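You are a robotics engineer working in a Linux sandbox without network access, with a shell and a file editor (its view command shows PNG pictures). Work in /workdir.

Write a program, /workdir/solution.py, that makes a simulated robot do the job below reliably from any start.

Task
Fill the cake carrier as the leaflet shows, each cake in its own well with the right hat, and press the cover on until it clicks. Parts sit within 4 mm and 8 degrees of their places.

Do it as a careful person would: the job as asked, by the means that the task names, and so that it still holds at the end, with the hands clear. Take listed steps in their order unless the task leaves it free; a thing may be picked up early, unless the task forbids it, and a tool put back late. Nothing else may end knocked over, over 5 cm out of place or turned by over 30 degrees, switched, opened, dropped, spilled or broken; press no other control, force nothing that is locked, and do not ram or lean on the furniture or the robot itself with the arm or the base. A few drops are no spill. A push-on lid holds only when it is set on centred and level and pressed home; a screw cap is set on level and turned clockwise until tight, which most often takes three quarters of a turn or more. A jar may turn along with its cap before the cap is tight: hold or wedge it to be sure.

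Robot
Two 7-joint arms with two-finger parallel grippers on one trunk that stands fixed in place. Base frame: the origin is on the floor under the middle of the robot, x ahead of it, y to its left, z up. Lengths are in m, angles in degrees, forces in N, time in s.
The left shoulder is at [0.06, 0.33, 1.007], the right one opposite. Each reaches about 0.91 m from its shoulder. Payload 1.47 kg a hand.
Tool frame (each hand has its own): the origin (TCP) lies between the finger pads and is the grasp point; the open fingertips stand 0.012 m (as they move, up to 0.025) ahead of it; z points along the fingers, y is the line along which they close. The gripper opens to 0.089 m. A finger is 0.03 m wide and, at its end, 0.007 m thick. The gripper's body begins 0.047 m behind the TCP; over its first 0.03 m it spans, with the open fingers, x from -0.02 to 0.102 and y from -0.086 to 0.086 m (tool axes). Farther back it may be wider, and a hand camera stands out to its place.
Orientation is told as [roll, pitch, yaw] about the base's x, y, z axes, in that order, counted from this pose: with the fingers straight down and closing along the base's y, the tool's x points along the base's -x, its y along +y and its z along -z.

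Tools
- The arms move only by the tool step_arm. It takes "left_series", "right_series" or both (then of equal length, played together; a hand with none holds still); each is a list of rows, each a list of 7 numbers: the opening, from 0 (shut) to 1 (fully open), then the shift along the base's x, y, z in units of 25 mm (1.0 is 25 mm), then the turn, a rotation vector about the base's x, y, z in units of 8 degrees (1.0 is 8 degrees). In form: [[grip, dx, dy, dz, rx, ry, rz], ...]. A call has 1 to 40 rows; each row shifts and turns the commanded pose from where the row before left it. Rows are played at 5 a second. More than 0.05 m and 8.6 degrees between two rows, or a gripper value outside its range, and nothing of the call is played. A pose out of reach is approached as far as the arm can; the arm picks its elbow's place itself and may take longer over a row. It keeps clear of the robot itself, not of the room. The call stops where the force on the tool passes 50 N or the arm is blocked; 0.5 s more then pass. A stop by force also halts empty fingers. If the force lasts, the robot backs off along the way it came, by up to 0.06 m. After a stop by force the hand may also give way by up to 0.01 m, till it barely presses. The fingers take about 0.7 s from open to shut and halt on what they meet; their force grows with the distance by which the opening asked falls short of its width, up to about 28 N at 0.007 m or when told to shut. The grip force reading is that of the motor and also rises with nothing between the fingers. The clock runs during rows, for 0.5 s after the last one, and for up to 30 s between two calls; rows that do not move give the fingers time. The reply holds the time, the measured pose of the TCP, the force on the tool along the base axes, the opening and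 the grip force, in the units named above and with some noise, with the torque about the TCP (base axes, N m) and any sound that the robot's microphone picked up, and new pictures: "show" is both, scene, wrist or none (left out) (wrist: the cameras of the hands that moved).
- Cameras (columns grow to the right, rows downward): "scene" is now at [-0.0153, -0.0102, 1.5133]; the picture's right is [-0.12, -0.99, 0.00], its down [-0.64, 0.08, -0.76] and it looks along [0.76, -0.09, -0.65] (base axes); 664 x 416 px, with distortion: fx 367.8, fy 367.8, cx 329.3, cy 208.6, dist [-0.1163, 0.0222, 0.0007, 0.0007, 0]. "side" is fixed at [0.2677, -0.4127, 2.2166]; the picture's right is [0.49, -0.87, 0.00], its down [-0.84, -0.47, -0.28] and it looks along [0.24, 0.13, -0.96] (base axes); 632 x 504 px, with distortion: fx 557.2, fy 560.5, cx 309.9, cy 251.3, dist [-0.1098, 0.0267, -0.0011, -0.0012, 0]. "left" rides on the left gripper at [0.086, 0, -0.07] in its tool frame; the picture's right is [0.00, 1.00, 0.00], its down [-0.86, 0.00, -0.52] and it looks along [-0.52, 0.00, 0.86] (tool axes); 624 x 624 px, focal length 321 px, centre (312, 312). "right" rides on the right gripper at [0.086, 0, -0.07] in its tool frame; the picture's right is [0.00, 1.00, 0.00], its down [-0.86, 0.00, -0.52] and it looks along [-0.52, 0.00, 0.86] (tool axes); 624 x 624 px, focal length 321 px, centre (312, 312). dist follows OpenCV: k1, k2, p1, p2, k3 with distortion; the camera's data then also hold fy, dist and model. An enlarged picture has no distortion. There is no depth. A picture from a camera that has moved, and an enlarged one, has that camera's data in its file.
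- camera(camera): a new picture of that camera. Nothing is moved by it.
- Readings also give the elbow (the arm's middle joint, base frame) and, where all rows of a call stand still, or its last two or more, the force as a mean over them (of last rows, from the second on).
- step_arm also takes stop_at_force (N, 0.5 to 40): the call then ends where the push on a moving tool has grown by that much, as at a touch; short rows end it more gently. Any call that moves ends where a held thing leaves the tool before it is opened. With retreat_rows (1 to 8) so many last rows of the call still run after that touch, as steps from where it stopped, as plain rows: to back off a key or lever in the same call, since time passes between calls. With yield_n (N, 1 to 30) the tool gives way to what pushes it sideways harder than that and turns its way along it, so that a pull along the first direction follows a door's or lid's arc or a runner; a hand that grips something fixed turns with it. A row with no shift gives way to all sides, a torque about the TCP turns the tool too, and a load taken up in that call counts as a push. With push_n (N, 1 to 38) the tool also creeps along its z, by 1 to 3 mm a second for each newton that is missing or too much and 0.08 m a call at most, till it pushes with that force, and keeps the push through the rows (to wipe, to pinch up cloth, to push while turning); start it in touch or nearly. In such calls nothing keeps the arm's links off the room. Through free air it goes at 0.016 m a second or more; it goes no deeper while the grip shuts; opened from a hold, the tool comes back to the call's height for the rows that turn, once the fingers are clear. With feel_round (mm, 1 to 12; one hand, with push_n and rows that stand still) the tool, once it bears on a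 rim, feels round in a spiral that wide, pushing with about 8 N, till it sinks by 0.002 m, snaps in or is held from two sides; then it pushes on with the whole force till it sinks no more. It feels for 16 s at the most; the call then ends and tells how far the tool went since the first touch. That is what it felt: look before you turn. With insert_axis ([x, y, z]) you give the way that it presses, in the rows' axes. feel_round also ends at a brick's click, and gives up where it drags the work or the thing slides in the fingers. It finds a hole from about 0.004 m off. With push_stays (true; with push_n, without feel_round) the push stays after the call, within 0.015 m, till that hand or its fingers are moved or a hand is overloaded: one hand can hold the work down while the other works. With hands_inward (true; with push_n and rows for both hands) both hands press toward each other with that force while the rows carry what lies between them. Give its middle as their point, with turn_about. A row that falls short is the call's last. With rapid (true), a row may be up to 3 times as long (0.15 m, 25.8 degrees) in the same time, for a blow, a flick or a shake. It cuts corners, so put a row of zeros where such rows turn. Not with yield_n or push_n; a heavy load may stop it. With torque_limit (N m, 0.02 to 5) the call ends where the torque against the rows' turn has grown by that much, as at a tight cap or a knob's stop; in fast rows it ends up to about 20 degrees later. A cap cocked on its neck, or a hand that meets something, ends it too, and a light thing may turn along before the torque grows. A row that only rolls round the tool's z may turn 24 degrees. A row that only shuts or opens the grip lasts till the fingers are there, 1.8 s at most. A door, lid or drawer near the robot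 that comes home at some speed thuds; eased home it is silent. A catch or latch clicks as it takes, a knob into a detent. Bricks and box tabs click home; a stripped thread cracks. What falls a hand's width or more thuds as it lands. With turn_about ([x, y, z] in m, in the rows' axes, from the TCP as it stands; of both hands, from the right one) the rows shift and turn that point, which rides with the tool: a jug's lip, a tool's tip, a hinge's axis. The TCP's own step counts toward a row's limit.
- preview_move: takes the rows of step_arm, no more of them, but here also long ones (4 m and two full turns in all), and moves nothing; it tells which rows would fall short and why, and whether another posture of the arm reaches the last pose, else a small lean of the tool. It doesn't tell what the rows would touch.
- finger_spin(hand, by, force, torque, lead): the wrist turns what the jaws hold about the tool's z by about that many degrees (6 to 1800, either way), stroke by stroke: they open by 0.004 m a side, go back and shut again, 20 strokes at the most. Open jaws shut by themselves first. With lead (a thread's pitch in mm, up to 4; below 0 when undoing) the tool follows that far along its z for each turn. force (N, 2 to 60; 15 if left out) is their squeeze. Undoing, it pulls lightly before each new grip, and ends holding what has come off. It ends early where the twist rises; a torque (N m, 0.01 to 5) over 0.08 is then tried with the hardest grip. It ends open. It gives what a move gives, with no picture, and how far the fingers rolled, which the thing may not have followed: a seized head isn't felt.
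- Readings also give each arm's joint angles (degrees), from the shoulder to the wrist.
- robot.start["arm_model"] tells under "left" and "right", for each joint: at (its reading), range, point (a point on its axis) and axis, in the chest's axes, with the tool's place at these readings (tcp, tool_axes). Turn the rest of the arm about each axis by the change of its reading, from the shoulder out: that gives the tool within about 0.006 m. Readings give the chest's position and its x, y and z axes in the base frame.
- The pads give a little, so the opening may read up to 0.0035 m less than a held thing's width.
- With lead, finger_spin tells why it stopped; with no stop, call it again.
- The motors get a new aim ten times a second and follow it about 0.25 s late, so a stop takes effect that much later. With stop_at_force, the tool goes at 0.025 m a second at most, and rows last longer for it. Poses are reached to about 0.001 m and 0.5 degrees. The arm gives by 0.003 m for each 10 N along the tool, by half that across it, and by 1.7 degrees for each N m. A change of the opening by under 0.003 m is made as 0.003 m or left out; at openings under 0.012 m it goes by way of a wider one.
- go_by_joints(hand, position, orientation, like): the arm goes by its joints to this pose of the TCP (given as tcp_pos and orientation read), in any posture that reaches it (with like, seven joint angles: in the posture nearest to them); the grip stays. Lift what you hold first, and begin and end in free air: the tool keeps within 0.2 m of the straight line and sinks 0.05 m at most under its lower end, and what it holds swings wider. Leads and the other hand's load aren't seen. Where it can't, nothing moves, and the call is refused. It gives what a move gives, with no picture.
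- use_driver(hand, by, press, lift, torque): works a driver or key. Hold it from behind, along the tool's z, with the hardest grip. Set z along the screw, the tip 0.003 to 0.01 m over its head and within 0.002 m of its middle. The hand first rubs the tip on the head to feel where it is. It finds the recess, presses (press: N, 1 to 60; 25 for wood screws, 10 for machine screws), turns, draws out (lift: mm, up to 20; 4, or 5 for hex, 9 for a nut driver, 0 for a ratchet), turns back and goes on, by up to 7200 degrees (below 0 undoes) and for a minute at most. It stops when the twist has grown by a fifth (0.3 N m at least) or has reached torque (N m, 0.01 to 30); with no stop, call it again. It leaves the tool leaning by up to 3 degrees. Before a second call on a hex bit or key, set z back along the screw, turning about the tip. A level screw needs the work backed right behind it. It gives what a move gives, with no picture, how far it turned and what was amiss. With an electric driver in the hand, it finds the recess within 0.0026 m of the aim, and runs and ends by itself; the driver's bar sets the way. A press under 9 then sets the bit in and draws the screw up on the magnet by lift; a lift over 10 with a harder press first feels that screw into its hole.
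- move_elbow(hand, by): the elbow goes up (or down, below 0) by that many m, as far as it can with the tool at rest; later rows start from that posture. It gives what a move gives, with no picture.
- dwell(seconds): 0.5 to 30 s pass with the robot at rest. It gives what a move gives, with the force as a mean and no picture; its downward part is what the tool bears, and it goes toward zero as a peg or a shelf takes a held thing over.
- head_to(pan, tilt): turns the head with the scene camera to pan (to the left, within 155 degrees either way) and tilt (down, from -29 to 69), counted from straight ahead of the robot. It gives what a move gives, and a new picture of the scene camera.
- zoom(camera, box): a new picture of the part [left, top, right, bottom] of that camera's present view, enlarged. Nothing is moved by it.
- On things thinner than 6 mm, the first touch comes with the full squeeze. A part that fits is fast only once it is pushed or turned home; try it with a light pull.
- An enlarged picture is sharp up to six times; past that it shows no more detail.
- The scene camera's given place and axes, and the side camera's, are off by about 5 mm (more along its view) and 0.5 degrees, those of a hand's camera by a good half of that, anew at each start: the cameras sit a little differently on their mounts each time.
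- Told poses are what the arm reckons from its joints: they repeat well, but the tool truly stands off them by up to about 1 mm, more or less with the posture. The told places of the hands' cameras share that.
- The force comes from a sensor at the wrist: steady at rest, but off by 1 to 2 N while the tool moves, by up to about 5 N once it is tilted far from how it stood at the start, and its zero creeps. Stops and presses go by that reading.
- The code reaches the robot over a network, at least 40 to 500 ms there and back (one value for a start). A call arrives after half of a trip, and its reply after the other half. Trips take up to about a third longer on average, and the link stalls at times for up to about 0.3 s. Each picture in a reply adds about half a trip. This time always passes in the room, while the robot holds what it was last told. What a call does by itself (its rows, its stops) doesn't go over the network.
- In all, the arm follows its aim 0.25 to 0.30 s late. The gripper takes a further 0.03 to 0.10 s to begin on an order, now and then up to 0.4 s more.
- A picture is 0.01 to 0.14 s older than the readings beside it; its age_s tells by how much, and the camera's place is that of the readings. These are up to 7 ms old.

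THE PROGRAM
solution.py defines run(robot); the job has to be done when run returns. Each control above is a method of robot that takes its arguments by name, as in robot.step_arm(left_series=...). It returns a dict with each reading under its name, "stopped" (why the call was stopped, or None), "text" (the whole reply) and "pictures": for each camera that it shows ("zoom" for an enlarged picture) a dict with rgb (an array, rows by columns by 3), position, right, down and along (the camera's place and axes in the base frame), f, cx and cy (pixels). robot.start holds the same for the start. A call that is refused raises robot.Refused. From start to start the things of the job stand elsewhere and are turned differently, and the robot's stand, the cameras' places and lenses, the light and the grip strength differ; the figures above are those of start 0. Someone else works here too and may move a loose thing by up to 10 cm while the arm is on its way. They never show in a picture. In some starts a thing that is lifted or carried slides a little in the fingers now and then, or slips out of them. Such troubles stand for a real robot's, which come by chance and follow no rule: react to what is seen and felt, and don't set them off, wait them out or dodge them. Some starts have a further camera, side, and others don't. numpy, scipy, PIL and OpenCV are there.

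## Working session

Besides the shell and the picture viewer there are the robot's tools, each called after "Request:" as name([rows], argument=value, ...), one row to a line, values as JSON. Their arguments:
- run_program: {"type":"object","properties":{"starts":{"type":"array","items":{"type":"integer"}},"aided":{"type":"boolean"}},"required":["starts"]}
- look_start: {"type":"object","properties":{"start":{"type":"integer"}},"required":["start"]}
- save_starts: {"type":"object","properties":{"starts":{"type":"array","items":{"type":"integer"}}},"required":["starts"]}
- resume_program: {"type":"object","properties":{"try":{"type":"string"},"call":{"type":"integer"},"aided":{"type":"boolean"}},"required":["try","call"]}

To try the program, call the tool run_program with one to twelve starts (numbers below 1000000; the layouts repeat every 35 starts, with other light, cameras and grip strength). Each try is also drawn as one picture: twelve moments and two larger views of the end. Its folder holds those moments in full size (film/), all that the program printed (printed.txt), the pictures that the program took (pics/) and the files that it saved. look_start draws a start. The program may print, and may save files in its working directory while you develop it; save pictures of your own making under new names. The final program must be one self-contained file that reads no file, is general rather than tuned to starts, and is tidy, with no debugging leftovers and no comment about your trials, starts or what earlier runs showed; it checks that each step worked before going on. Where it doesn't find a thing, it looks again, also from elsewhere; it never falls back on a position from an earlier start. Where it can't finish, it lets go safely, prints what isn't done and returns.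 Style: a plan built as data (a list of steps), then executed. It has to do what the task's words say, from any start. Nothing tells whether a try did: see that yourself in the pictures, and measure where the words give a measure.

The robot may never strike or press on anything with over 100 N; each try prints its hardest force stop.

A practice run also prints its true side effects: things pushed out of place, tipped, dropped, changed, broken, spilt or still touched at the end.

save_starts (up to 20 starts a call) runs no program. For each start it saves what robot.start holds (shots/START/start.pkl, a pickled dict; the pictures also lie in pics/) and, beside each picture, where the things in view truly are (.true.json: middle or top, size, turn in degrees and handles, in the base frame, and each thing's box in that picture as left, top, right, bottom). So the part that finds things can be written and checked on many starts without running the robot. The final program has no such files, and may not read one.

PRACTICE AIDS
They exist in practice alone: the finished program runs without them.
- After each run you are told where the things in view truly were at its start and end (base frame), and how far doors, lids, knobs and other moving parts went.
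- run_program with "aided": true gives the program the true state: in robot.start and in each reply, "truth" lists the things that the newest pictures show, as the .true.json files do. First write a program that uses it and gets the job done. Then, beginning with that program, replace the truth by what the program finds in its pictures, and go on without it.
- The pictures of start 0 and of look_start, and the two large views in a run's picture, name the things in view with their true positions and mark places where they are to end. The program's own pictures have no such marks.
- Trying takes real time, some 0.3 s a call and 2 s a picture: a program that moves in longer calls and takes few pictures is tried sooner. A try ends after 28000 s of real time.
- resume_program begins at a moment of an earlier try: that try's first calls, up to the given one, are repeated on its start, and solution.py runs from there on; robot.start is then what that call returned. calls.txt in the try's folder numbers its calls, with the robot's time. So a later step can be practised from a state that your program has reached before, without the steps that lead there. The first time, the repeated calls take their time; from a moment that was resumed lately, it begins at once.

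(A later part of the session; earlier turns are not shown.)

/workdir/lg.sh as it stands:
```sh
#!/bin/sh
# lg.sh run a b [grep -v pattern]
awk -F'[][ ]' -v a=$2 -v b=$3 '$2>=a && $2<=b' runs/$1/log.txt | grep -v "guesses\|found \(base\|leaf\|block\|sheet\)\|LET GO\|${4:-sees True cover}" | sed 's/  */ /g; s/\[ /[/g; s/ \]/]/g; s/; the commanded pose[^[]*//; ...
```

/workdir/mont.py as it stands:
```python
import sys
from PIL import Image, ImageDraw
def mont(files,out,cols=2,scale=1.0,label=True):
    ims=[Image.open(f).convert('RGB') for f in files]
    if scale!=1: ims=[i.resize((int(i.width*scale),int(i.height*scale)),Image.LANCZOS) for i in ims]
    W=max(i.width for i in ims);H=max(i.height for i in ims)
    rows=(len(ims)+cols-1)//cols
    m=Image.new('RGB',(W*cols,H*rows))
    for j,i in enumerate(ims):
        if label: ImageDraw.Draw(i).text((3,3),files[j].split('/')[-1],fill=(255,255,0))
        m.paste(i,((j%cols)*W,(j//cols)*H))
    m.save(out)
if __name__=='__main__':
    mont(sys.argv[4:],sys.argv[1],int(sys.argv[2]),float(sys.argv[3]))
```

```bash
cd /workdir && ./lg.sh 044_start700 0 250 'guesses|closer|found .*(hat|cake|leaflet|sheet|block|cover)' | cut -c1-200; ls runs/044_start700/v | grep base.jpg
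```

```text
[0] SURVEY
[0] table [0.464 -0.09 0.74] 0.8949467
[10] calib left [-3.8 -0.6 2.4] [1.0186 1.0098 0.9589]
[10] calib right [-1.6 0.4 2.9] [0.9446 0.9323 0.8934]
[10] found cover q0.77 at [0.859 -0.425 0.811] tilt 0 err [-1.4 0.1 0.] ttilt 0 dyaw -0.2
[13] recipe [('lemon', 'blue'), ('chocolate', 'pink'), ('red velvet', 'green'), ('red velvet', 'green'), ('chocolate', 'pink'), ('lemon', 'blue')]
[13] REVIEW
[16] sees True base q0.98 at [0.673 -0.088 0.751] tilt 0 err [-1.1 -0.2 -0.] ttilt 0 dyaw -0.2
[16] found insert q0.83 at [0.775 0.228 0.761] tilt 0 err [-0.1 0.1 -0.] ttilt 0 dyaw -0.2
[16] found lemon cake q1.00 at [0.629 0.232 0.767] tilt 2 err [0.6 -0.4 0.3] ttilt 0
[16] found lemon cake q0.90 at [0.531 0.24 0.767] tilt 1 err [-0.5 -0.5 -0.5] ttilt 0
[16] found red velvet cake q1.00 at [0.511 0.326 0.767] tilt 2 err [0.4 0.1 0.2] ttilt 0
[16] found red velvet cake q0.89 at [0.502 0.13 0.766] tilt 6 err [-0.1 0.2 1.5] ttilt 7
[16] found chocolate cake q0.99 at [0.609 0.321 0.768] tilt 1 err [-0.3 0.1 1.] ttilt 0
[16] found chocolate cake q0.86 at [0.611 0.139 0.768] tilt 2 err [0. -0.3 1.2] ttilt 0
[19] closer pink hat [0.542 -0.167 0.753] 1 ['pink hat q0.84 at [0.543 -0.156 0.751] tilt 103 err [-1.3 0.2 0.6] ttilt 103']
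[22] closer pink hat [0.55 -0.591 0.753] 1 ['pink hat q0.86 at [0.543 -0.594 0.751] tilt 103 err [0. 0.2 -0.4] ttilt 104']
[22] found pink hat q0.84 at [0.543 -0.156 0.751] tilt 103 err [-1.3 0.2 0.6] ttilt 103
[22] found pink hat q0.86 at [0.543 -0.594 0.751] tilt 103 err [0. 0.2 -0.4] ttilt 104
[25] closer green hat [0.692 -0.433 0.753] 1 ['green hat q0.84 at [0.7 -0.439 0.751] tilt 103 err [-0.7 1.1 0.6] ttilt 103']
[28] closer green hat [0.802 -0.287 0.753] 1 ['green hat q0.85 at [0.803 -0.296 0.751] tilt 103 err [-0.8 0.9 -0.4] ttilt 104']
[28] found green hat q0.84 at [0.7 -0.439 0.751] tilt 103 err [-0.7 1.1 0.6] ttilt 103
[28] found green hat q0.85 at [0.803 -0.296 0.751] tilt 103 err [-0.8 0.9 -0.4] ttilt 104
[35] closer blue hat [0.692 -0.25 0.753] 2 ['blue hat q0.87 at [0.693 -0.238 0.752] tilt 96 err [-1.1 1.2 0.6] ttilt 96']
[42] closer blue hat [0.712 -0.508 0.753] 2 ['blue hat q0.86 at [0.724 -0.506 0.751] tilt 103 err [-0.3 0.5 0.6] ttilt 103']
[42] found blue hat q0.87 at [0.693 -0.238 0.752] tilt 96 err [-1.1 1.2 0.6] ttilt 96
[42] found blue hat q0.86 at [0.724 -0.506 0.751] tilt 103 err [-0.3 0.5 0.6] ttilt 103
[42] DO insert
[42] transfer insert [0.775 0.228 0.748] 0.4 left lean 25 w0.06 cost 0.2 tool-tilt 25 
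[47] sees True insert q0.90 at [0.775 0.228 0.761] tilt 0 err [-0.1 0.2 -0.1] ttilt 0 dyaw -0.2
[50] lower short 0.8 xy [0.1 0.3] ang 0.3 F [-0.2 0. 0.1] w 0.0801
[55] hold True insert q1.01 at [0.672 -0.088 0.844] tilt 1 err [0.4 0.2 0.] ttilt 0 dyaw -0.2 shift [-0.7 0. 1.3] [0.3 0.1 0.1] w 0.0601 27.8
[57] sees False base q0.34 at [0.673 -0.088 0.751] tilt 0 err [-1.1 -0.2 -0.] ttilt 0 dyaw -0.2
[57] PRINT the base is not where it was
[60] hold True insert q0.92 at [0.775 0.228 0.841] tilt 0 err [-0.4 -0.5 -0.7] ttilt 0 dyaw -0.3 shift [0. -0. -0.1] [-0.1 0. -0.] w 0.0601 27.6
[63] lower short 0.2 xy [-0.3 0.9] ang 0.3 F [0. 0. -0.7] w 0.0601
[67] SURVEY
[76] found cover q0.81 at [0.859 -0.425 0.811] tilt 0 err [-1.1 -0.2 0.1] ttilt 0 dyaw -0.1
[76] REVIEW
[79] sees True base q0.98 at [0.673 -0.088 0.751] tilt 0 err [-1.1 -0.2 -0.] ttilt 0 dyaw -0.2
[79] found insert q0.81 at [0.774 0.229 0.761] tilt 0 err [0.3 -0.2 -0.] ttilt 0 dyaw 0.0
[79] found lemon cake q0.94 at [0.53 0.24 0.767] tilt 1 err [-0.5 -0.7 -0.3] ttilt 0
[79] found lemon cake q0.89 at [0.628 0.232 0.769] tilt 2 err [0. -0.3 1.9] ttilt 0
[79] found red velvet cake q0.90 at [0.511 0.326 0.767] tilt 2 err [0.1 -0. -0.5] ttilt 0
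[79] found red velvet cake q0.71 at [0.501 0.129 0.767] tilt 4 err [-1.1 -1.1 2.2] ttilt 7
[79] found chocolate cake q1.00 at [0.608 0.321 0.766] tilt 1 err [-0.5 -0.1 -0.9] ttilt 0
[79] found chocolate cake q0.94 at [0.611 0.138 0.767] tilt 1 err [-0.2 -0.8 0.] ttilt 0
[82] closer pink hat [0.542 -0.167 0.753] 1 ['pink hat q0.85 at [0.542 -0.156 0.751] tilt 103 err [-1.6 0.4 0.6] ttilt 103']
[85] closer pink hat [0.551 -0.587 0.756] 1 ['pink hat q0.87 at [0.543 -0.593 0.751] tilt 103 err [0.1 0.5 -0.4] ttilt 104']
[85] found pink hat q0.85 at [0.542 -0.156 0.751] tilt 103 err [-1.6 0.4 0.6] ttilt 103
[85] found pink hat q0.87 at [0.543 -0.593 0.751] tilt 103 err [0.1 0.5 -0.4] ttilt 104
[88] closer green hat [0.802 -0.287 0.753] 1 ['green hat q0.87 at [0.803 -0.296 0.751] tilt 103 err [-0.9 1. -0.5] ttilt 104']
[91] closer green hat [0.693 -0.433 0.753] 1 ['green hat q0.84 at [0.7 -0.439 0.751] tilt 103 err [-0.8 1.1 0.6] ttilt 103']
[91] found green hat q0.87 at [0.803 -0.296 0.751] tilt 103 err [-0.9 1. -0.5] ttilt 104
[91] found green hat q0.84 at [0.7 -0.439 0.751] tilt 103 err [-0.8 1.1 0.6] ttilt 103
[98] closer blue hat [0.692 -0.25 0.753] 2 ['blue hat q0.87 at [0.693 -0.238 0.752] tilt 96 err [-1.1 1.1 0.7] ttilt 96']
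[105] closer blue hat [0.712 -0.507 0.753] 2 ['blue hat q0.84 at [0.724 -0.505 0.751] tilt 103 err [-0.4 0.5 0.6] ttilt 103']
[105] found blue hat q0.87 at [0.693 -0.238 0.752] tilt 96 err [-1.1 1.1 0.7] ttilt 96
[105] found blue hat q0.84 at [0.724 -0.505 0.751] tilt 103 err [-0.4 0.5 0.6] ttilt 103
[105] DO insert
[105] transfer insert [0.774 0.229 0.748] 1.0 left lean 10 w0.06 cost 0.4 tool-tilt 10 
[110] sees True insert q0.90 at [0.775 0.229 0.761] tilt 0 err [0.7 0. -0.2] ttilt 0 dyaw 0.0
[113] lower short 0.8 xy [-0.1 -0.1] ang 0.1 F [0. 0.1 0.2] w 0.0801
[118] hold True insert q0.95 at [0.674 -0.088 0.844] tilt 0 err [0.6 -0.4 -0.3] ttilt 0 dyaw -0.2 shift [0.1 0.1 1.4] [0.1 0. 0.] w 0.0601 27.4
[120] sees False base q0.32 at [0.673 -0.088 0.751] tilt 0 err [-1.1 -0.2 -0.] ttilt 0 dyaw -0.2
[120] PRINT the base is not where it was
[123] hold True insert q0.85 at [0.774 0.229 0.841] tilt 1 err [0.5 -0. -0.6] ttilt 0 dyaw 0.2 shift [-0. 0. -0.] [-0.1 -0. -0.] w 0.0601 27.8
[126] lower short 0.1 xy [-0. -0.5] ang 0.2 F [0. -0.1 -0.7] w 0.0601
[130] SURVEY
[138] POSTURE OFF right [26. 2. -9. 105. -14. 50. 32.] [-21. -0. 22. 0. -1. -0. 0.]
[139] found cover q0.79 at [0.859 -0.425 0.811] tilt 0 err [-1.2 -0.1 0.1] ttilt 0 dyaw -0.2
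[139] REVIEW
[142] sees True base q0.99 at [0.673 -0.088 0.751] tilt 0 err [-1.2 -0.3 -0.] ttilt 0 dyaw -0.2
[142] found insert q0.89 at [0.774 0.229 0.761] tilt 0 err [0.2 -0.4 0.1] ttilt 0 dyaw -0.1
[142] found lemon cake q0.94 at [0.629 0.231 0.767] tilt 2 err [0.7 -0.9 0.3] ttilt 0
[142] found lemon cake q0.92 at [0.531 0.24 0.767] tilt 0 err [-0.3 -1.1 -0.1] ttilt 0
[142] found red velvet cake q0.90 at [0.511 0.326 0.766] tilt 1 err [0.1 -0.3 -0.6] ttilt 0
[142] found red velvet cake q0.90 at [0.502 0.13 0.767] tilt 5 err [0.1 0. 2.3] ttilt 7
[142] found chocolate cake q0.93 at [0.608 0.321 0.769] tilt 2 err [-0.6 -0.4 1.5] ttilt 0
[142] found chocolate cake q0.90 at [0.611 0.138 0.769] tilt 3 err [-0.2 -0.6 1.7] ttilt 0
[145] closer pink hat [0.542 -0.167 0.753] 1 ['pink hat q0.85 at [0.543 -0.156 0.751] tilt 103 err [-1.3 0.1 0.6] ttilt 103']
[148] closer pink hat [0.55 -0.592 0.753] 1 ['pink hat q0.86 at [0.543 -0.594 0.751] tilt 103 err [-0.2 0.2 -0.4] ttilt 104']
[148] found pink hat q0.85 at [0.543 -0.156 0.751] tilt 103 err [-1.3 0.1 0.6] ttilt 103
[148] found pink hat q0.86 at [0.543 -0.594 0.751] tilt 103 err [-0.2 0.2 -0.4] ttilt 104
[151] closer green hat [0.692 -0.432 0.753] 1 ['green hat q0.88 at [0.7 -0.439 0.751] tilt 103 err [-0.7 0.8 0.6] ttilt 103']
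[154] closer green hat [0.801 -0.287 0.753] 1 ['green hat q0.87 at [0.803 -0.296 0.751] tilt 103 err [-0.8 0.9 -0.4] ttilt 104']
[154] found green hat q0.88 at [0.7 -0.439 0.751] tilt 103 err [-0.7 0.8 0.6] ttilt 103
[154] found green hat q0.87 at [0.803 -0.296 0.751] tilt 103 err [-0.8 0.9 -0.4] ttilt 104
[161] closer blue hat [0.692 -0.25 0.753] 2 ['blue hat q0.88 at [0.693 -0.238 0.752] tilt 96 err [-1.1 0.7 0.7] ttilt 96']
[168] closer blue hat [0.712 -0.508 0.753] 2 ['blue hat q0.86 at [0.724 -0.506 0.751] tilt 103 err [-0.3 0.5 0.6] ttilt 103']
[168] found blue hat q0.88 at [0.693 -0.238 0.752] tilt 96 err [-1.1 0.7 0.7] ttilt 96
[168] found blue hat q0.86 at [0.724 -0.506 0.751] tilt 103 err [-0.3 0.5 0.6] ttilt 103
[168] DO insert
[168] transfer insert [0.774 0.229 0.749] 1.3 left lean 20 w0.013 cost 0.8 tool-tilt 20 
[173] sees True insert q0.91 at [0.774 0.228 0.761] tilt 0 err [-0.3 -0.6 -0.1] ttilt 0 dyaw -0.1
[176] lower short -0.0 xy [-0.1 0.1] ang 0.1 F [0. 0.1 0.] w 0.0395
[181] hold True insert q1.02 at [0.673 -0.088 0.844] tilt 1 err [-0.2 -0.5 -0.9] ttilt 0 dyaw 0.0 shift [-0.1 0.1 0.6] [-0. 0.2 0.1] w 0.0099 27.9
[183] sees False base q0.34 at [0.673 -0.088 0.751] tilt 0 err [-1.2 -0.3 -0.] ttilt 0 dyaw -0.2
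[183] PRINT the base is not where it was
[186] hold True insert q0.89 at [0.774 0.229 0.841] tilt 1 err [0.1 -0.3 -1.1] ttilt 0 dyaw 0.1 shift [0. -0. 0.] [-0. 0. -0.] w 0.0099 27.9
[189] lower short 0.4 xy [-0.5 0.] ang 0.3 F [0. 0. -0.6] w 0.0099
[193] SURVEY
[202] found cover q0.85 at [0.859 -0.425 0.811] tilt 0 err [-0.9 -0.4 0.2] ttilt 0 dyaw -0.1
[202] REVIEW
[205] sees True base q0.98 at [0.673 -0.088 0.751] tilt 0 err [-1.1 -0.1 -0.1] ttilt 0 dyaw -0.2
[205] found insert q0.78 at [0.774 0.228 0.761] tilt 0 err [-0.1 -0.6 0.] ttilt 0 dyaw -0.4
[205] found lemon cake q0.92 at [0.628 0.231 0.768] tilt 2 err [0.5 -0.6 0.9] ttilt 0
[205] found lemon cake q0.90 at [0.531 0.24 0.767] tilt 1 err [-0.4 -0.8 -0.4] ttilt 0
[208] closer red velvet cake [0.501 0.128 0.768] 1 ['red velvet cake q0.99 at [0.501 0.131 0.765] tilt 6 err [-1.2 0.6 0.1] ttilt 7']
[208] found red velvet cake q0.90 at [0.511 0.326 0.767] tilt 2 err [0.2 -0.3 -0.4] ttilt 0
[208] found red velvet cake q0.99 at [0.501 0.131 0.765] tilt 6 err [-1.2 0.6 0.1] ttilt 7
[208] found chocolate cake q0.90 at [0.609 0.321 0.766] tilt 2 err [-0.4 -0.4 -1.1] ttilt 0
[208] found chocolate cake q0.93 at [0.611 0.138 0.767] tilt 2 err [-0.3 -1.2 0.] ttilt 0
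[211] closer pink hat [0.542 -0.167 0.753] 1 ['pink hat q0.84 at [0.543 -0.156 0.751] tilt 103 err [-1.2 0.4 0.6] ttilt 103']
[214] closer pink hat [0.551 -0.587 0.756] 1 ['pink hat q0.86 at [0.543 -0.593 0.751] tilt 103 err [-0.2 0.6 -0.4] ttilt 104']
[214] found pink hat q0.84 at [0.543 -0.156 0.751] tilt 103 err [-1.2 0.4 0.6] ttilt 103
[214] found pink hat q0.86 at [0.543 -0.593 0.751] tilt 103 err [-0.2 0.6 -0.4] ttilt 104
[217] closer green hat [0.802 -0.287 0.753] 1 ['green hat q0.87 at [0.803 -0.296 0.751] tilt 103 err [-0.7 0.9 -0.4] ttilt 104']
[220] closer green hat [0.693 -0.433 0.753] 1 ['green hat q0.84 at [0.7 -0.439 0.751] tilt 103 err [-0.9 0.9 0.6] ttilt 103']
[220] found green hat q0.87 at [0.803 -0.296 0.751] tilt 103 err [-0.7 0.9 -0.4] ttilt 104
[220] found green hat q0.84 at [0.7 -0.439 0.751] tilt 103 err [-0.9 0.9 0.6] ttilt 103
[227] closer blue hat [0.692 -0.25 0.753] 2 ['blue hat q0.88 at [0.693 -0.238 0.752] tilt 96 err [-1.2 1. 0.7] ttilt 96']
[234] closer blue hat [0.713 -0.507 0.753] 2 ['blue hat q0.86 at [0.724 -0.506 0.751] tilt 103 err [-0.4 0.5 0.6] ttilt 103']
[234] found blue hat q0.88 at [0.693 -0.238 0.752] tilt 96 err [-1.2 1. 0.7] ttilt 96
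[234] found blue hat q0.86 at [0.724 -0.506 0.751] tilt 103 err [-0.4 0.5 0.6] ttilt 103
[234] DO insert
[234] transfer insert [0.774 0.228 0.749] 1.9 left lean 25 w0.06 cost 0.9 tool-tilt 25 
[239] sees True insert q0.89 at [0.774 0.229 0.761] tilt 0 err [0.1 -0.4 -0.1] ttilt 0 dyaw -0.3
[242] lower short -1.2 xy [0. 0.3] ang 0.3 F [-0.1 0.1 -0.1] w 0.0801
[247] hold True insert q1.00 at [0.673 -0.088 0.845] tilt 1 err [0. -0.3 -0.7] ttilt 0 dyaw -0.1 shift [0.3 0. -0.5] [0.4 0. -0.] w 0.0601 27.9
[249] sees True base q0.36 at [0.672 -0.088 0.751] tilt 0 err [-2. -0.2 -0.1] ttilt 0 dyaw -0.4
0016_sees_base.jpg
0057_MISS_base.jpg
0079_sees_base.jpg
0120_MISS_base.jpg
0142_sees_base.jpg
0183_MISS_base.jpg
0205_sees_base.jpg
0249_sees_base.jpg
0646_sees_base.jpg
0661_sees_base.jpg
```

```bash
cd /workdir && python mont.py /tmp/m.png 4 0.7 runs/044_start700/v/0057_MISS_base.jpg runs/044_start711/v/0157_hold_red_velvet_cake.jpg runs/044_start711/v/0180_sees_red_velvet_cake.jpg runs/044_start711/v/0250_hold_red_velvet_cake.jpg; for f in runs/0{37,39,40,41,44}_start*/log.txt; do grep -A1 'hold True insert' $f | grep -o 'base q[0-9.]*' | cut -c7- | tr '\n' ' '; done
```

```text
0.36 0.64 0.56 0.96 0.96 0.76 0.70 0.46 0.72 0.38 0.92 0.72 0.60 0.62 0.70 0.40 0.88 0.74 0.56 0.88 0.68 0.72 0.34 0.32 0.34 0.36 0.62 0.66 1.00 
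```

View /tmp/m.png

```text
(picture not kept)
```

```bash
cd /workdir && cat src/b_view.py
```

```text
# ---------------------------------------------------------------- pictures

# Ranges of log(red / green), of log(blue / green) and of brightness, and the softness of the first two.
COLOURS = {
    "wood": ((0.05, 0.4), (-0.7, -0.24), (60, 999), 0.07),
    "block": ((0.19, 0.32), (-0.6, -0.3), (90, 999), 0.035),
    "teal": ((-9, -0.25), (-0.42, 0.1), (20, 999), 0.12),
    "pale teal": ((-9, -0.08), (-0.45, 0.1), (20, 999), 0.06),
    "white": ((-0.1, 0.07), (-0.21, 0.12), (80, 999), 0.04),
    "cream": ((-0.02, 0.135), (-0.45, -0.1), (110, 999), 0.03),
    "paper": ((0.02, 0.125), (-0.34, -0.17), (80, 999), 0.02),
    "dark": ((-9, 9), (-9, 9), (-99, 75), 0.1),
    "chocolate": ((0.1, 0.62), (-0.8, -0.1), (-99, 85), 0.06),
    "red velvet": ((0.72, 9), (-0.8, 0.25), (20, 999), 0.15),
    "lemon": ((0.0, 0.65), (-9, -0.68), (60, 999), 0.12),
    "gold": ((0.0, 0.65), (-9, -0.68), (60, 999), 0.12),
    "pink": ((0.3, 0.95), (-0.08, 0.6), (45, 999), 0.1),
    "green": ((-9, -0.15), (-9, -0.42), (25, 999), 0.12),
    "blue": ((-9, -0.08), (0.15, 9), (25, 999), 0.1),
}


def within(value, limits, soft):
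    return np.clip(np.minimum(value - limits[0], limits[1] - value) / (2 * soft) + 0.5, 0, 1)


def likeness(rgb, colour):
    """How well colours match a named one, from 0 to 1."""
    redness, blueness, brightness, soft = COLOURS[colour]
    r, g, b = np.moveaxis(rgb + 8, -1, 0)
    return (within(np.log(r / g), redness, soft) * within(np.log(b / g), blueness, soft)
            * within(np.maximum(np.maximum(r, g), b) - 8, brightness, 20))


def specks(rgb):
    """Where small dark spots lie on wood, from 0 to 1."""
    around = cv2.medianBlur(np.uint8(np.clip(rgb, 0, 255)), 9).astype(np.float32)
    depth = 1 - (rgb[..., 0] + 8) / (around[..., 0] + 8)
    return cv2.dilate(np.clip(depth * 5 - 0.75, 0, 1) * likeness(around, "wood"), np.ones((5, 5)))


def wood_gains(picture):
    """The gains that give the table top its standard colour."""
    pixels = np.asarray(picture["rgb"], np.float32)[::4, ::4].reshape(-1, 3)
    pixels = pixels[pixels[:, 1] > 60]
    warmth = (pixels[:, 0] - pixels[:, 2]) / (pixels[:, 0] + pixels[:, 2])
    level = np.percentile(warmth, 88)
    for _ in range(4):
        wood = np.abs(warmth - level) < 0.05
        level = np.median(warmth[wood])
    return np.float32((170, 142, 92)) / np.median(pixels[wood], 0)


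def sample(image, pixels):
    at = np.clip(pixels - 0.5, -10, 5000).astype(np.float32)
    return cv2.remap(image, at[..., 0], at[..., 1], cv2.INTER_LINEAR)


class View:
    """A colour-corrected picture with its camera and a mask of where it shows the room."""

    def __init__(self, picture, gains):
        self.rgb = np.asarray(picture["rgb"], np.float32) * gains
        axes = np.array([picture[name] for name in ("right", "down", "along")]).T
        self.pose = frame(axes, picture["position"])
        self.tool = None
        self.focal = np.array([picture["f"], picture.get("fy", picture["f"])])
        self.centre = np.array([picture["cx"], picture["cy"]])
        self.dist = picture.get("dist")
        self.open = np.ones(self.rgb.shape[:2], np.float32)
        self.maps = {}

    @property
    def eye(self):
        return self.pose[:3, 3]

    def project(self, points):
        local = (points - self.eye) @ self.pose[:3, :3]
        xy = local[..., :2] / np.maximum(local[..., 2:], 1e-4)
        if self.dist is not None:
            r2 = np.minimum((xy ** 2).sum(-1, keepdims=True), 2.0)
            xy = xy * (1 + self.dist[0] * r2 + self.dist[1] * r2 ** 2)
        return xy * self.focal + self.centre

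    def copy(self):
        twin = copy.copy(self)
        twin.open = self.open.copy()
        return twin

    def hide(self, points):
        """Mask out what a convex body covers."""
        pixels = np.clip(self.project(points), -3000, 3000).astype(np.int32)
        cv2.fillConvexPoly(self.open, cv2.convexHull(pixels), 0)

    def colour(self, name):
        if name not in self.maps:
            self.maps[name] = specks(self.rgb) if name == "speck" else likeness(self.rgb, name)
        return self.maps[name]


def sweep(views, probes, centre, half, cell, yaws):
    """Slide and turn probes (colour, weight, points) over the table; gives score, yaw and place for each cell."""
    reach = int(max(norm(points[:, :2]).max() for _, _, points in probes) / cell) + 2
    nx, ny = (2 * int(h / cell) + 1 for h in half)
    xs = centre[0] + (np.arange(nx + 2 * reach) - reach - nx // 2) * cell
    ys = centre[1] + (np.arange(ny + 2 * reach) - reach - ny // 2) * cell
    plane = np.stack([*np.meshgrid(xs, ys, indexing="ij"), np.zeros((len(xs), len(ys)))], -1)
    probes = [(name, weight, points, np.round(points[:, 2] / cell) * cell) for name, weight, points in probes]
    layers = {}
    for z in {z for *_, heights in probes for z in heights}:
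        pixels = [view.project(plane + Z * (TABLE_Z + z)) for view in views]
        seen = [sample(view.open, at) for view, at in zip(views, pixels)]
        for name in {name for name, *_, heights in probes if z in heights}:
            total = sum(sample(view.colour(name), at) * s for view, at, s in zip(views, pixels, seen))
            layers[name, z] = total / np.maximum(sum(seen), 1)
    best, best_yaw = np.full((nx, ny), -9, np.float32), np.zeros((nx, ny))
    for yaw in yaws:
        score = np.zeros((nx, ny), np.float32)
        for name, weight, points, heights in probes:
            cells = np.rint(apply(turn(Z, yaw), points)[:, :2] / cell).astype(int) + reach
            part = np.zeros_like(score)
            for (i, j), z in zip(cells, heights):
                part += layers[name, z][i:i + nx, j:j + ny]
            score += part * (weight / len(points))
        best_yaw[score > best] = yaw
        best = np.maximum(best, score)
    return best, best_yaw, plane[reach:-reach, reach:-reach, :2]


@dataclass
class Edge:
    """The border of a colour: the outline of convex points, or (with a side) a loop through them.

    With normals, only the stretches count whose surface faces the camera by more than the least cosine.
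    """
    colour: str
    points: np.ndarray
    side: int = 0
    normals: np.ndarray = None
    least: float = 0.1

    def trace(self, view, pose):
        """Points along the border as the view shows it, and the picture's directions out of the colour."""
        placed = apply(pose, self.points)
        pixels = view.project(placed)
        a = np.arange(len(pixels)) if self.side else cv2.convexHull(np.float32(pixels), returnPoints=False)[:, 0]
        b = np.roll(a, -1)
        lengths = norm(pixels[b] - pixels[a]) + 1e-9
        if self.normals is not None:
            facing = (unit(view.eye - placed) * (self.normals @ pose[:3, :3].T)).sum(1)
            lengths *= facing[a] + facing[b] > 2 * self.least
        ends = np.cumsum(lengths)
        count = int(min(ends[-1] / 3, 100))
        along = (np.arange(count) + 0.5) * ends[-1] / max(count, 1)
        k = np.searchsorted(ends, along)
        rest = ((ends[k] - along) / lengths[k])[:, None]
        way = (pixels[b] - pixels[a])[k] / lengths[k, None]
        points = rest * self.points[a[k]] + (1 - rest) * self.points[b[k]]
        return points, way[:, ::-1] * (1, -1) * (self.side or 1)

    def match(self, view, pose, reach):
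        """For each visible point: the point, its direction, where its border is (NaN if nowhere), metres a pixel."""
        points, out = self.trace(view, pose)
        pixels = view.project(apply(pose, points))
        if len(points):
            shown = sample(view.open, pixels[:, None] + out[:, None] * np.c_[[-2, 2]]).min(1) > 0.99
            points, out, pixels = points[shown], out[shown], pixels[shown]
        if not len(points):
            return None
        scale = norm(apply(pose, points) - view.eye) / view.focal[0]
        span = int(max(reach / scale.mean(), 2)) + 3
        offsets = np.arange(-span, span + 1.0)
        across = pixels[:, None] + out[:, None] * offsets[:, None]
        rgb, inside = sample(view.rgb, across), sample(view.colour(self.colour), across)
        falls = np.maximum(inside[:, :-4], inside[:, 1:-3]) - np.minimum(inside[:, 3:-1], inside[:, 4:])
        contrast = norm(rgb[:, 2:] - rgb[:, :-2])
        strength = np.sqrt(contrast[:, 1:-1]) * np.maximum(falls, 0) * (1 - 0.4 * np.abs(offsets[2:-2]) / span)
        rows, best = np.arange(len(points)), strength.argmax(1)
        before, peak, after = (contrast[rows, best + i] for i in range(3))
        fine = np.clip((after - before) / np.maximum(2 * (2 * peak - before - after), 1e-3), -0.7, 0.7)
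        found = np.where((falls[rows, best] > 0.25) & (peak > 8), offsets[best + 2] + fine, np.nan)
        return points, out, (pixels * out).sum(1) + found, scale


def fit(views, edges, pose, slack, reaches=(0.006, 0.004, 0.002, 0.001), axes=np.eye(3)):
    """Move a pose until its edges lie on those in the pictures; gives the pose and the share of edges found.

    slack says how far it may go: along three axes (m) and about them (degrees).
    """
    def moved(step):
        step = step * slack
        spin = Rotation.from_rotvec(axes @ step[3:], degrees=True).as_matrix()
        return frame(spin @ pose[:3, :3], pose[:3, 3] + axes @ step[:3])

    def misses(step):
        at = moved(step)
        return np.concatenate([((view.project(apply(at, points)) * out).sum(1) - border) * scale
                               for view, points, out, border, scale in matches])

    step, share = np.zeros(6), 0.0
    for reach in reaches:
        found = [(view, edge.match(view, moved(step), reach)) for view in views for edge in edges]
        matches = [(view, *match) for view, match in found if match]
        if not matches:
            return pose, 0.0
        noise = np.concatenate([match[-1] for match in matches]) + 0.0003
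        for tolerance in np.geomspace(reach, reach / 3, 4):
            miss = misses(step)
            good = np.isfinite(miss)
            slopes = np.stack([(misses(step + 0.01 * one) - miss) / 0.01 for one in np.eye(6)], 1)[good]
            weights = (1 / (1 + (miss / np.maximum(tolerance, noise / 2)) ** 2) ** 2 / noise ** 2)[good]
            normal = slopes.T * weights
            step -= np.linalg.solve(normal @ slopes + np.eye(6), normal @ miss[good] + step)
        share = np.sum(np.abs(np.nan_to_num(misses(step), nan=1.0)) < 1.2 * noise) / max(len(noise), 50)
    return moved(step), share
```

```bash
cd /workdir && W=190 ./lg.sh 044_start708 325 455 'closer\|found\|sees True \(cover\|.*cake\|base\|insert\)' | grep -v 'transfer.*via' | head -70; echo; W=190 ./lg.sh 044_start708 405 452 'closer\|found' | head -50
```

```text
[329] hold True green hat q0.92 at [0.615 -0.123 0.892] tilt 1 err [-0.7 0.4 0.2] ttilt 1 shift [0.2 0.1 1.3] [0.7 0. 0.9] w 0.0246 16.6
[334] lower short 0.3 xy [-0.1 -0.4] ang 0.4 F [-1.4 4.7 0.] w 0.0246
[338] sees True green hat q0.94 at [0.613 -0.125 0.808] tilt 0 err [-1.2 0.2 2.4] ttilt 0
[343] DO green hat
[343] transfer green hat [0.423 -0.401 0.753] 3.6 right lean 66 w0.024 cost 3.2 tool-tilt 37 
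[351] SURVEY
[360] REVIEW
[363] sees True blue hat q0.89 at [0.683 -0.152 0.807] tilt 0 err [-0.7 0.9 1.2] ttilt 0
[363] sees True pink hat q0.92 at [0.654 -0.224 0.809] tilt 0 err [-1.6 1.6 3.2] ttilt 0
[363] sees True green hat q0.86 at [0.613 -0.124 0.809] tilt 0 err [-0.8 0.6 2.9] ttilt 0
[371] POSTURE OFF right [5. 2. -49. 139. 49. 69. -140.] [-21. -1. 21. 0. -1. -1. 0.]
[377] DO green hat
[377] transfer green hat [0.423 -0.401 0.753] 3.8 right lean 66 w0.024 cost 3.0 tool-tilt 37 
[381] sees True green hat q0.96 at [0.412 -0.398 0.75] tilt 105 err [-1.2 0.4 0.3] ttilt 104
[384] lower short -0.0 xy [-0.2 0.1] ang 0.5 F [-2. 1. -0.6] w 0.0382
[391] hold True green hat q0.89 at [0.583 -0.195 0.892] tilt 1 err [-0.7 -0.1 -0.1] ttilt 2 shift [-0.4 -0. 0.8] [-0.4 1.3 -0.3] w 0.0238 16.1
[396] lower short -0.2 xy [0.2 0.] ang 0.3 F [-2.4 4. -0.4] w 0.0238
[400] sees True green hat q0.96 at [0.583 -0.196 0.809] tilt 0 err [-1.1 0. 2.6] ttilt 0
[405] DO pink hat
[410] sees True pink hat q0.79 at [0.451 -0.376 0.751] tilt 103 err [-1. 0.5 0.5] ttilt 103
[414] ! step_arm stopped in row 20 (right hand): force[] [[-0.3, 0.4, 0.1], [0.0, 0.9, 0.1]]
[414] lower short 4.7 xy [0.6 -0.1] ang 0.2 F [0. 0.9 0.1] w 0.0121
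[419] sees True pink hat q0.79 at [0.451 -0.376 0.751] tilt 103 err [-1.1 0.7 0.5] ttilt 103
[423] ! step_arm stopped in row 18 (right hand): force[] [[-0.2, 0.3, 0.0], [-0.6, 0.5, 0.7]]
[423] lower short 6.5 xy [0.1 0.4] ang 0.2 F [-0.6 0.5 0.7] w 0.0121
[425] POSTURE OFF right [1. -3. -9. 140. 14. 47. 62.] [-10. 0. 10. -0. 1. 0. -1.]
[428] sees True pink hat q0.84 at [0.452 -0.378 0.751] tilt 103 err [-0.5 -0.7 0.6] ttilt 103
[432] ! step_arm stopped in row 19 (right hand): force[] [[-0.3, 0.1, 0.0], [0.0, 0.9, 0.7]]
[432] lower short 5.2 xy [0.3 0.] ang 0.4 F [0. 0.9 0.7] w 0.0121
[437] sees True pink hat q0.81 at [0.452 -0.378 0.751] tilt 103 err [-0. -0.6 0.6] ttilt 103
[441] ! step_arm stopped in row 18 (right hand): force[] [[-0.3, 0.2, 0.1], [-0.4, -0.2, 0.5]]
[441] lower short 7.2 xy [-0.3 0.1] ang 0.3 F [-0.4 -0.2 0.5] w 0.0121
[446] sees True pink hat q0.79 at [0.451 -0.376 0.751] tilt 103 err [-1. 1. 0.5] ttilt 103
[450] ! step_arm stopped in row 19 (right hand): force[] [[-0.3, 0.4, 0.1], [-0.3, 0.8, 0.9]]
[450] lower short 5.0 xy [0.1 -0.5] ang 0.3 F [-0.3 0.8 0.9] w 0.0121
[451] PRINT there is no way to take the pink hat
[453] SURVEY

[405] sees True cover q0.71 at [0.855 -0.462 0.811] tilt 0 err [2.9 2.6 0.] ttilt 0 dyaw 0.0
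[405] DO pink hat
[405] transfer pink hat [0.45 -0.366 0.757] 5.9 right lean 92 w0.003 cost 3.5 tool-tilt 12 via [0.462 -0.021 0.754]
[410] sees True pink hat q0.79 at [0.451 -0.376 0.751] tilt 103 err [-1. 0.5 0.5] ttilt 103
[414] ! step_arm stopped in row 20 (right hand): force[] [[-0.3, 0.4, 0.1], [0.0, 0.9, 0.1]]
[414] lower short 4.7 xy [0.6 -0.1] ang 0.2 F [0. 0.9 0.1] w 0.0121
[415] transfer pink hat [0.449 -0.366 0.753] 5.8 right lean 105 w0.003 cost 3.4 tool-tilt 2 via [0.462 -0.021 0.754]
[419] sees True pink hat q0.79 at [0.451 -0.376 0.751] tilt 103 err [-1.1 0.7 0.5] ttilt 103
[423] ! step_arm stopped in row 18 (right hand): force[] [[-0.2, 0.3, 0.0], [-0.6, 0.5, 0.7]]
[423] lower short 6.5 xy [0.1 0.4] ang 0.2 F [-0.6 0.5 0.7] w 0.0121
[424] transfer pink hat [0.449 -0.366 0.753] 5.9 right lean 92 w0.003 cost 3.2 tool-tilt 11 via [0.462 -0.021 0.754]
[425] POSTURE OFF right [1. -3. -9. 140. 14. 47. 62.] [-10. 0. 10. -0. 1. 0. -1.]
[428] sees True pink hat q0.84 at [0.452 -0.378 0.751] tilt 103 err [-0.5 -0.7 0.6] ttilt 103
[432] ! step_arm stopped in row 19 (right hand): force[] [[-0.3, 0.1, 0.0], [0.0, 0.9, 0.7]]
[432] lower short 5.2 xy [0.3 0.] ang 0.4 F [0. 0.9 0.7] w 0.0121
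[433] transfer pink hat [0.449 -0.367 0.753] 6.1 right lean 105 w0.003 cost 3.7 tool-tilt 2 via [0.662 -0.027 0.754]
[437] sees True pink hat q0.81 at [0.452 -0.378 0.751] tilt 103 err [-0. -0.6 0.6] ttilt 103
[441] ! step_arm stopped in row 18 (right hand): force[] [[-0.3, 0.2, 0.1], [-0.4, -0.2, 0.5]]
[441] lower short 7.2 xy [-0.3 0.1] ang 0.3 F [-0.4 -0.2 0.5] w 0.0121
[442] transfer pink hat [0.45 -0.367 0.753] 6.3 right lean 92 w0.003 cost 4.3 tool-tilt 11 via [0.462 -0.021 0.754]
[446] sees True pink hat q0.79 at [0.451 -0.376 0.751] tilt 103 err [-1. 1. 0.5] ttilt 103
[450] ! step_arm stopped in row 19 (right hand): force[] [[-0.3, 0.4, 0.1], [-0.3, 0.8, 0.9]]
[450] lower short 5.0 xy [0.1 -0.5] ang 0.3 F [-0.3 0.8 0.9] w 0.0121
[451] PRINT there is no way to take the pink hat
```

```bash
cd /workdir && W=190 ./lg.sh 044_start713 222 240 'closer\|found'; echo ...; W=190 ./lg.sh 044_start713 288 305 'closer\|found'; echo ...;  W=190 ./lg.sh 044_start713 345 385 'closer\|found' | tail -22
```

```text
[224] sees True pink hat q0.82 at [0.661 -0.636 0.751] tilt 103 err [1. 0.5 -0.4] ttilt 104
[227] lower short -0.3 xy [0.1 0.2] ang 0.3 F [-0.2 0.4 0.4] w 0.0384
[234] hold True pink hat q0.62 at [0.687 0.046 0.825] tilt 125 err [0.7 0.9 -6.2] ttilt 104 shift [2.2 -0.1 5.1] [0. 21.4 -0.1] w 0.024 15.6
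[234] PRINT the pink hat does not go into its place
[238] hold True pink hat q0.72 at [0.661 -0.635 0.831] tilt 100 err [1.9 4. -4.8] ttilt 82 shift [-1.4 1. 0.2] [-2.8 -3.3 -2.5] w 0.024 16.0
...
[290] sees True pink hat q0.82 at [0.662 -0.638 0.751] tilt 103 err [0.6 0.1 0.6] ttilt 103
[293] lower short 0.1 xy [0.3 -0.] ang 0.2 F [-0.1 0.3 0.7] w 0.0384
[300] hold True pink hat q0.66 at [0.686 0.048 0.826] tilt 115 err [0. 2.8 -4.3] ttilt 104 shift [-0.4 -0.1 5.1] [0.1 11.6 0.] w 0.0236 12.9
[300] PRINT the pink hat does not go into its place
[304] hold True pink hat q0.73 at [0.661 -0.637 0.828] tilt 112 err [1.9 2.8 -6.] ttilt 92 shift [1.5 1. 1.9] [-2.9 9.3 -2.9] w 0.0236 13.4
...
[349] transfer pink hat [0.502 -0.396 0.753] 2.2 right lean 92 w0.024 cost 0.3 tool-tilt 10 via [0.489 -0.394 0.754]
[349] transfer pink hat [0.655 -0.645 0.753] 2.3 right lean 105 w0.024 cost 0.4 tool-tilt 2 via [0.667 -0.651 0.754]
[349] transfer green hat [0.54 -0.665 0.753] 2.3 right lean 92 w0.024 cost 0.5 tool-tilt 10 via [0.544 -0.68 0.754]
[349] transfer green hat [0.409 -0.213 0.753] 2.3 right lean 105 w0.024 cost 0.4 tool-tilt 2 via [0.423 -0.228 0.754]
[349] transfer blue hat [0.395 -0.422 0.753] 2.4 right lean 66 w0.024 cost 0.7 tool-tilt 12 via [0.405 -0.427 0.754]
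[349] transfer blue hat [0.4 -0.354 0.753] 2.4 right lean 66 w0.024 cost 0.7 tool-tilt 12 via [0.412 -0.347 0.754]
[349] DO pink hat
[349] transfer pink hat [0.502 -0.396 0.753] 6.8 right lean 92 w0.003 cost 5.1 tool-tilt 22 via [0.646 0.034 0.754]
[349] transfer pink hat [0.655 -0.645 0.753] 3.8 right lean 135 w0.024 cost 1.0 tool-tilt 32 via [0.646 0.034 0.754]
[349] transfer pink hat [0.655 -0.645 0.753] 3.8 right lean 135 w0.024 cost 1.0 tool-tilt 32 via [0.646 0.034 0.754]
[354] sees True pink hat q0.89 at [0.662 -0.638 0.751] tilt 103 err [0.2 -0.4 0.6] ttilt 103
[357] lower short 0.3 xy [0.2 -0.3] ang 0.5 F [0. 0.1 0.6] w 0.0376
[363] hold True pink hat q0.95 at [0.646 0.05 0.829] tilt 102 err [0.4 0.6 -0.9] ttilt 103 shift [-0.4 -0.2 1.6] [0.5 0.8 -0.5] w 0.0236 15.2
[366] lower short 0.1 xy [0. -0.2] ang 0.2 F [-0.1 -0.1 0.7] w 0.0236
[368] transfer pink hat [0.646 0.039 0.753] 1.0 left lean 66 w0.024 cost 0.5 tool-tilt 37 
[375] sees True pink hat q0.92 at [0.646 0.05 0.751] tilt 103 err [0.5 1. 0.6] ttilt 103
[378] ! step_arm stopped in row 21 (left hand): force[] [[0.0, 0.5, 0.0], [0.1, 0.3, 0.4]]
[378] lower short -0.5 xy [0.1 -0.] ang 0.1 F [0. 0.5 0.] w 0.038
[384] hold True pink hat q0.97 at [0.663 -0.099 0.892] tilt 1 err [0.2 -0.2 -0.3] ttilt 1 shift [-0.6 -0.1 1.1] [-0.3 -0.9 -0.4] w 0.0236 14.6
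```

```bash
cd /workdir && python mont.py /tmp/m.png 4 0.7 runs/044_start708/v/0410_sees_pink_hat.jpg runs/044_start708/v/0428_sees_pink_hat.jpg runs/044_start713/v/0234_hold_pink_hat.jpg runs/044_start713/v/0300_hold_pink_hat.jpg; W=190 ./lg.sh 044_start713 215 224 'closer\|found' | tail -4; W=190 ./lg.sh 044_start713 280 290 'closer\|found' | tail -3;  W=170 ./lg.sh 044_start708 630 700 'closer\|found\|sees' | tail -22
```

```text
[218] transfer pink hat [0.502 -0.396 0.753] 6.5 right lean 92 w0.003 cost 4.5 tool-tilt 22 via [0.646 0.034 0.754]
[218] transfer pink hat [0.654 -0.646 0.753] 3.5 right lean 120 w0.024 cost 0.5 tool-tilt 16 via [0.686 0.03 0.754]
[218] transfer pink hat [0.654 -0.646 0.753] 3.5 right lean 120 w0.024 cost 0.5 tool-tilt 16 via [0.686 0.03 0.754]
[224] sees True pink hat q0.82 at [0.661 -0.636 0.751] tilt 103 err [1. 0.5 -0.4] ttilt 104
[286] transfer pink hat [0.654 -0.646 0.753] 3.7 right lean 120 w0.024 cost 0.9 tool-tilt 17 via [0.686 0.03 0.754]
[286] transfer pink hat [0.654 -0.646 0.753] 3.7 right lean 120 w0.024 cost 0.9 tool-tilt 17 via [0.686 0.03 0.754]
[290] sees True pink hat q0.82 at [0.662 -0.638 0.751] tilt 103 err [0.6 0.1 0.6] ttilt 103
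[631] transfer pink hat [0.45 -0.366 0.756] 2.9 right lean 66 w0.024 cost 1.8 tool-tilt 38 via [0.45 -0.38 0.754]
[631] transfer blue hat [0.645 -0.388 0.753] 3.2 right lean 120 w0.024 cost 2.3 tool-tilt 18 via [0.649 -0.387 0.754]
[631] DO pink hat
[631] transfer pink hat [0.45 -0.366 0.756] 7.4 left lean 135 w0.003 cost 5.4 tool-tilt 32 via [0.462 -0.021 0.754]
[642] ! step_arm stopped in row 22 (left hand): force[] [[-0.2, 0.0, 0.6], [-1.9, 1.6, 0.1]]
[642] lower short 0.7 xy [0.4 0.2] ang 0.3 F [-0.2 0. 0.6] w 0.0117
[648] hold True pink hat q0.93 at [0.455 -0.035 0.828] tilt 102 err [-0.3 0. 0.1] ttilt 103 shift [-1.5 -0.3 3.8] [0.1 0.9 -0.5] w 0.0023 24.4
[651] lower short 0.2 xy [0.3 -0.2] ang 0.3 F [-0.1 0.1 -0.2] w 0.0023
[653] transfer pink hat [0.46 -0.025 0.753] 1.8 left lean 66 w0.024 cost 0.9 tool-tilt 37 
[661] lower short 0.7 xy [-0. -0.3] ang 0.3 F [0.2 -0.1 0.] w 0.0378
[667] hold True pink hat q0.90 at [0.544 -0.092 0.891] tilt 1 err [-0.3 -0.1 -0.7] ttilt 1 shift [-0.2 -0. 1.2] [0.7 -1. -0.6] w 0.0242 16.4
[672] lower short 1.0 xy [0.4 0.] ang 0.5 F [-1. -0.7 0.] w 0.0242
[678] DO blue hat
[678] transfer blue hat [0.645 -0.388 0.753] 3.2 right lean 92 w0.024 cost 0.4 tool-tilt 10 via [0.572 -0.305 0.754]
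[688] lower short 0.4 xy [0.2 0.3] ang 0.2 F [-0.3 1.4 0.5] w 0.0378
[693] hold True blue hat q1.01 at [0.58 -0.318 0.83] tilt 104 err [-0.4 0. 0.3] ttilt 103 shift [0.2 0. 0.4] [0.5 -0.9 -0.1] w 0.0242 16.6
[696] lower short 0.5 xy [0. -0.3] ang 0.2 F [0.7 1.1 0.7] w 0.0242
[698] transfer blue hat [0.575 -0.309 0.753] 1.3 right lean 66 w0.024 cost 0.5 tool-tilt 37 
```

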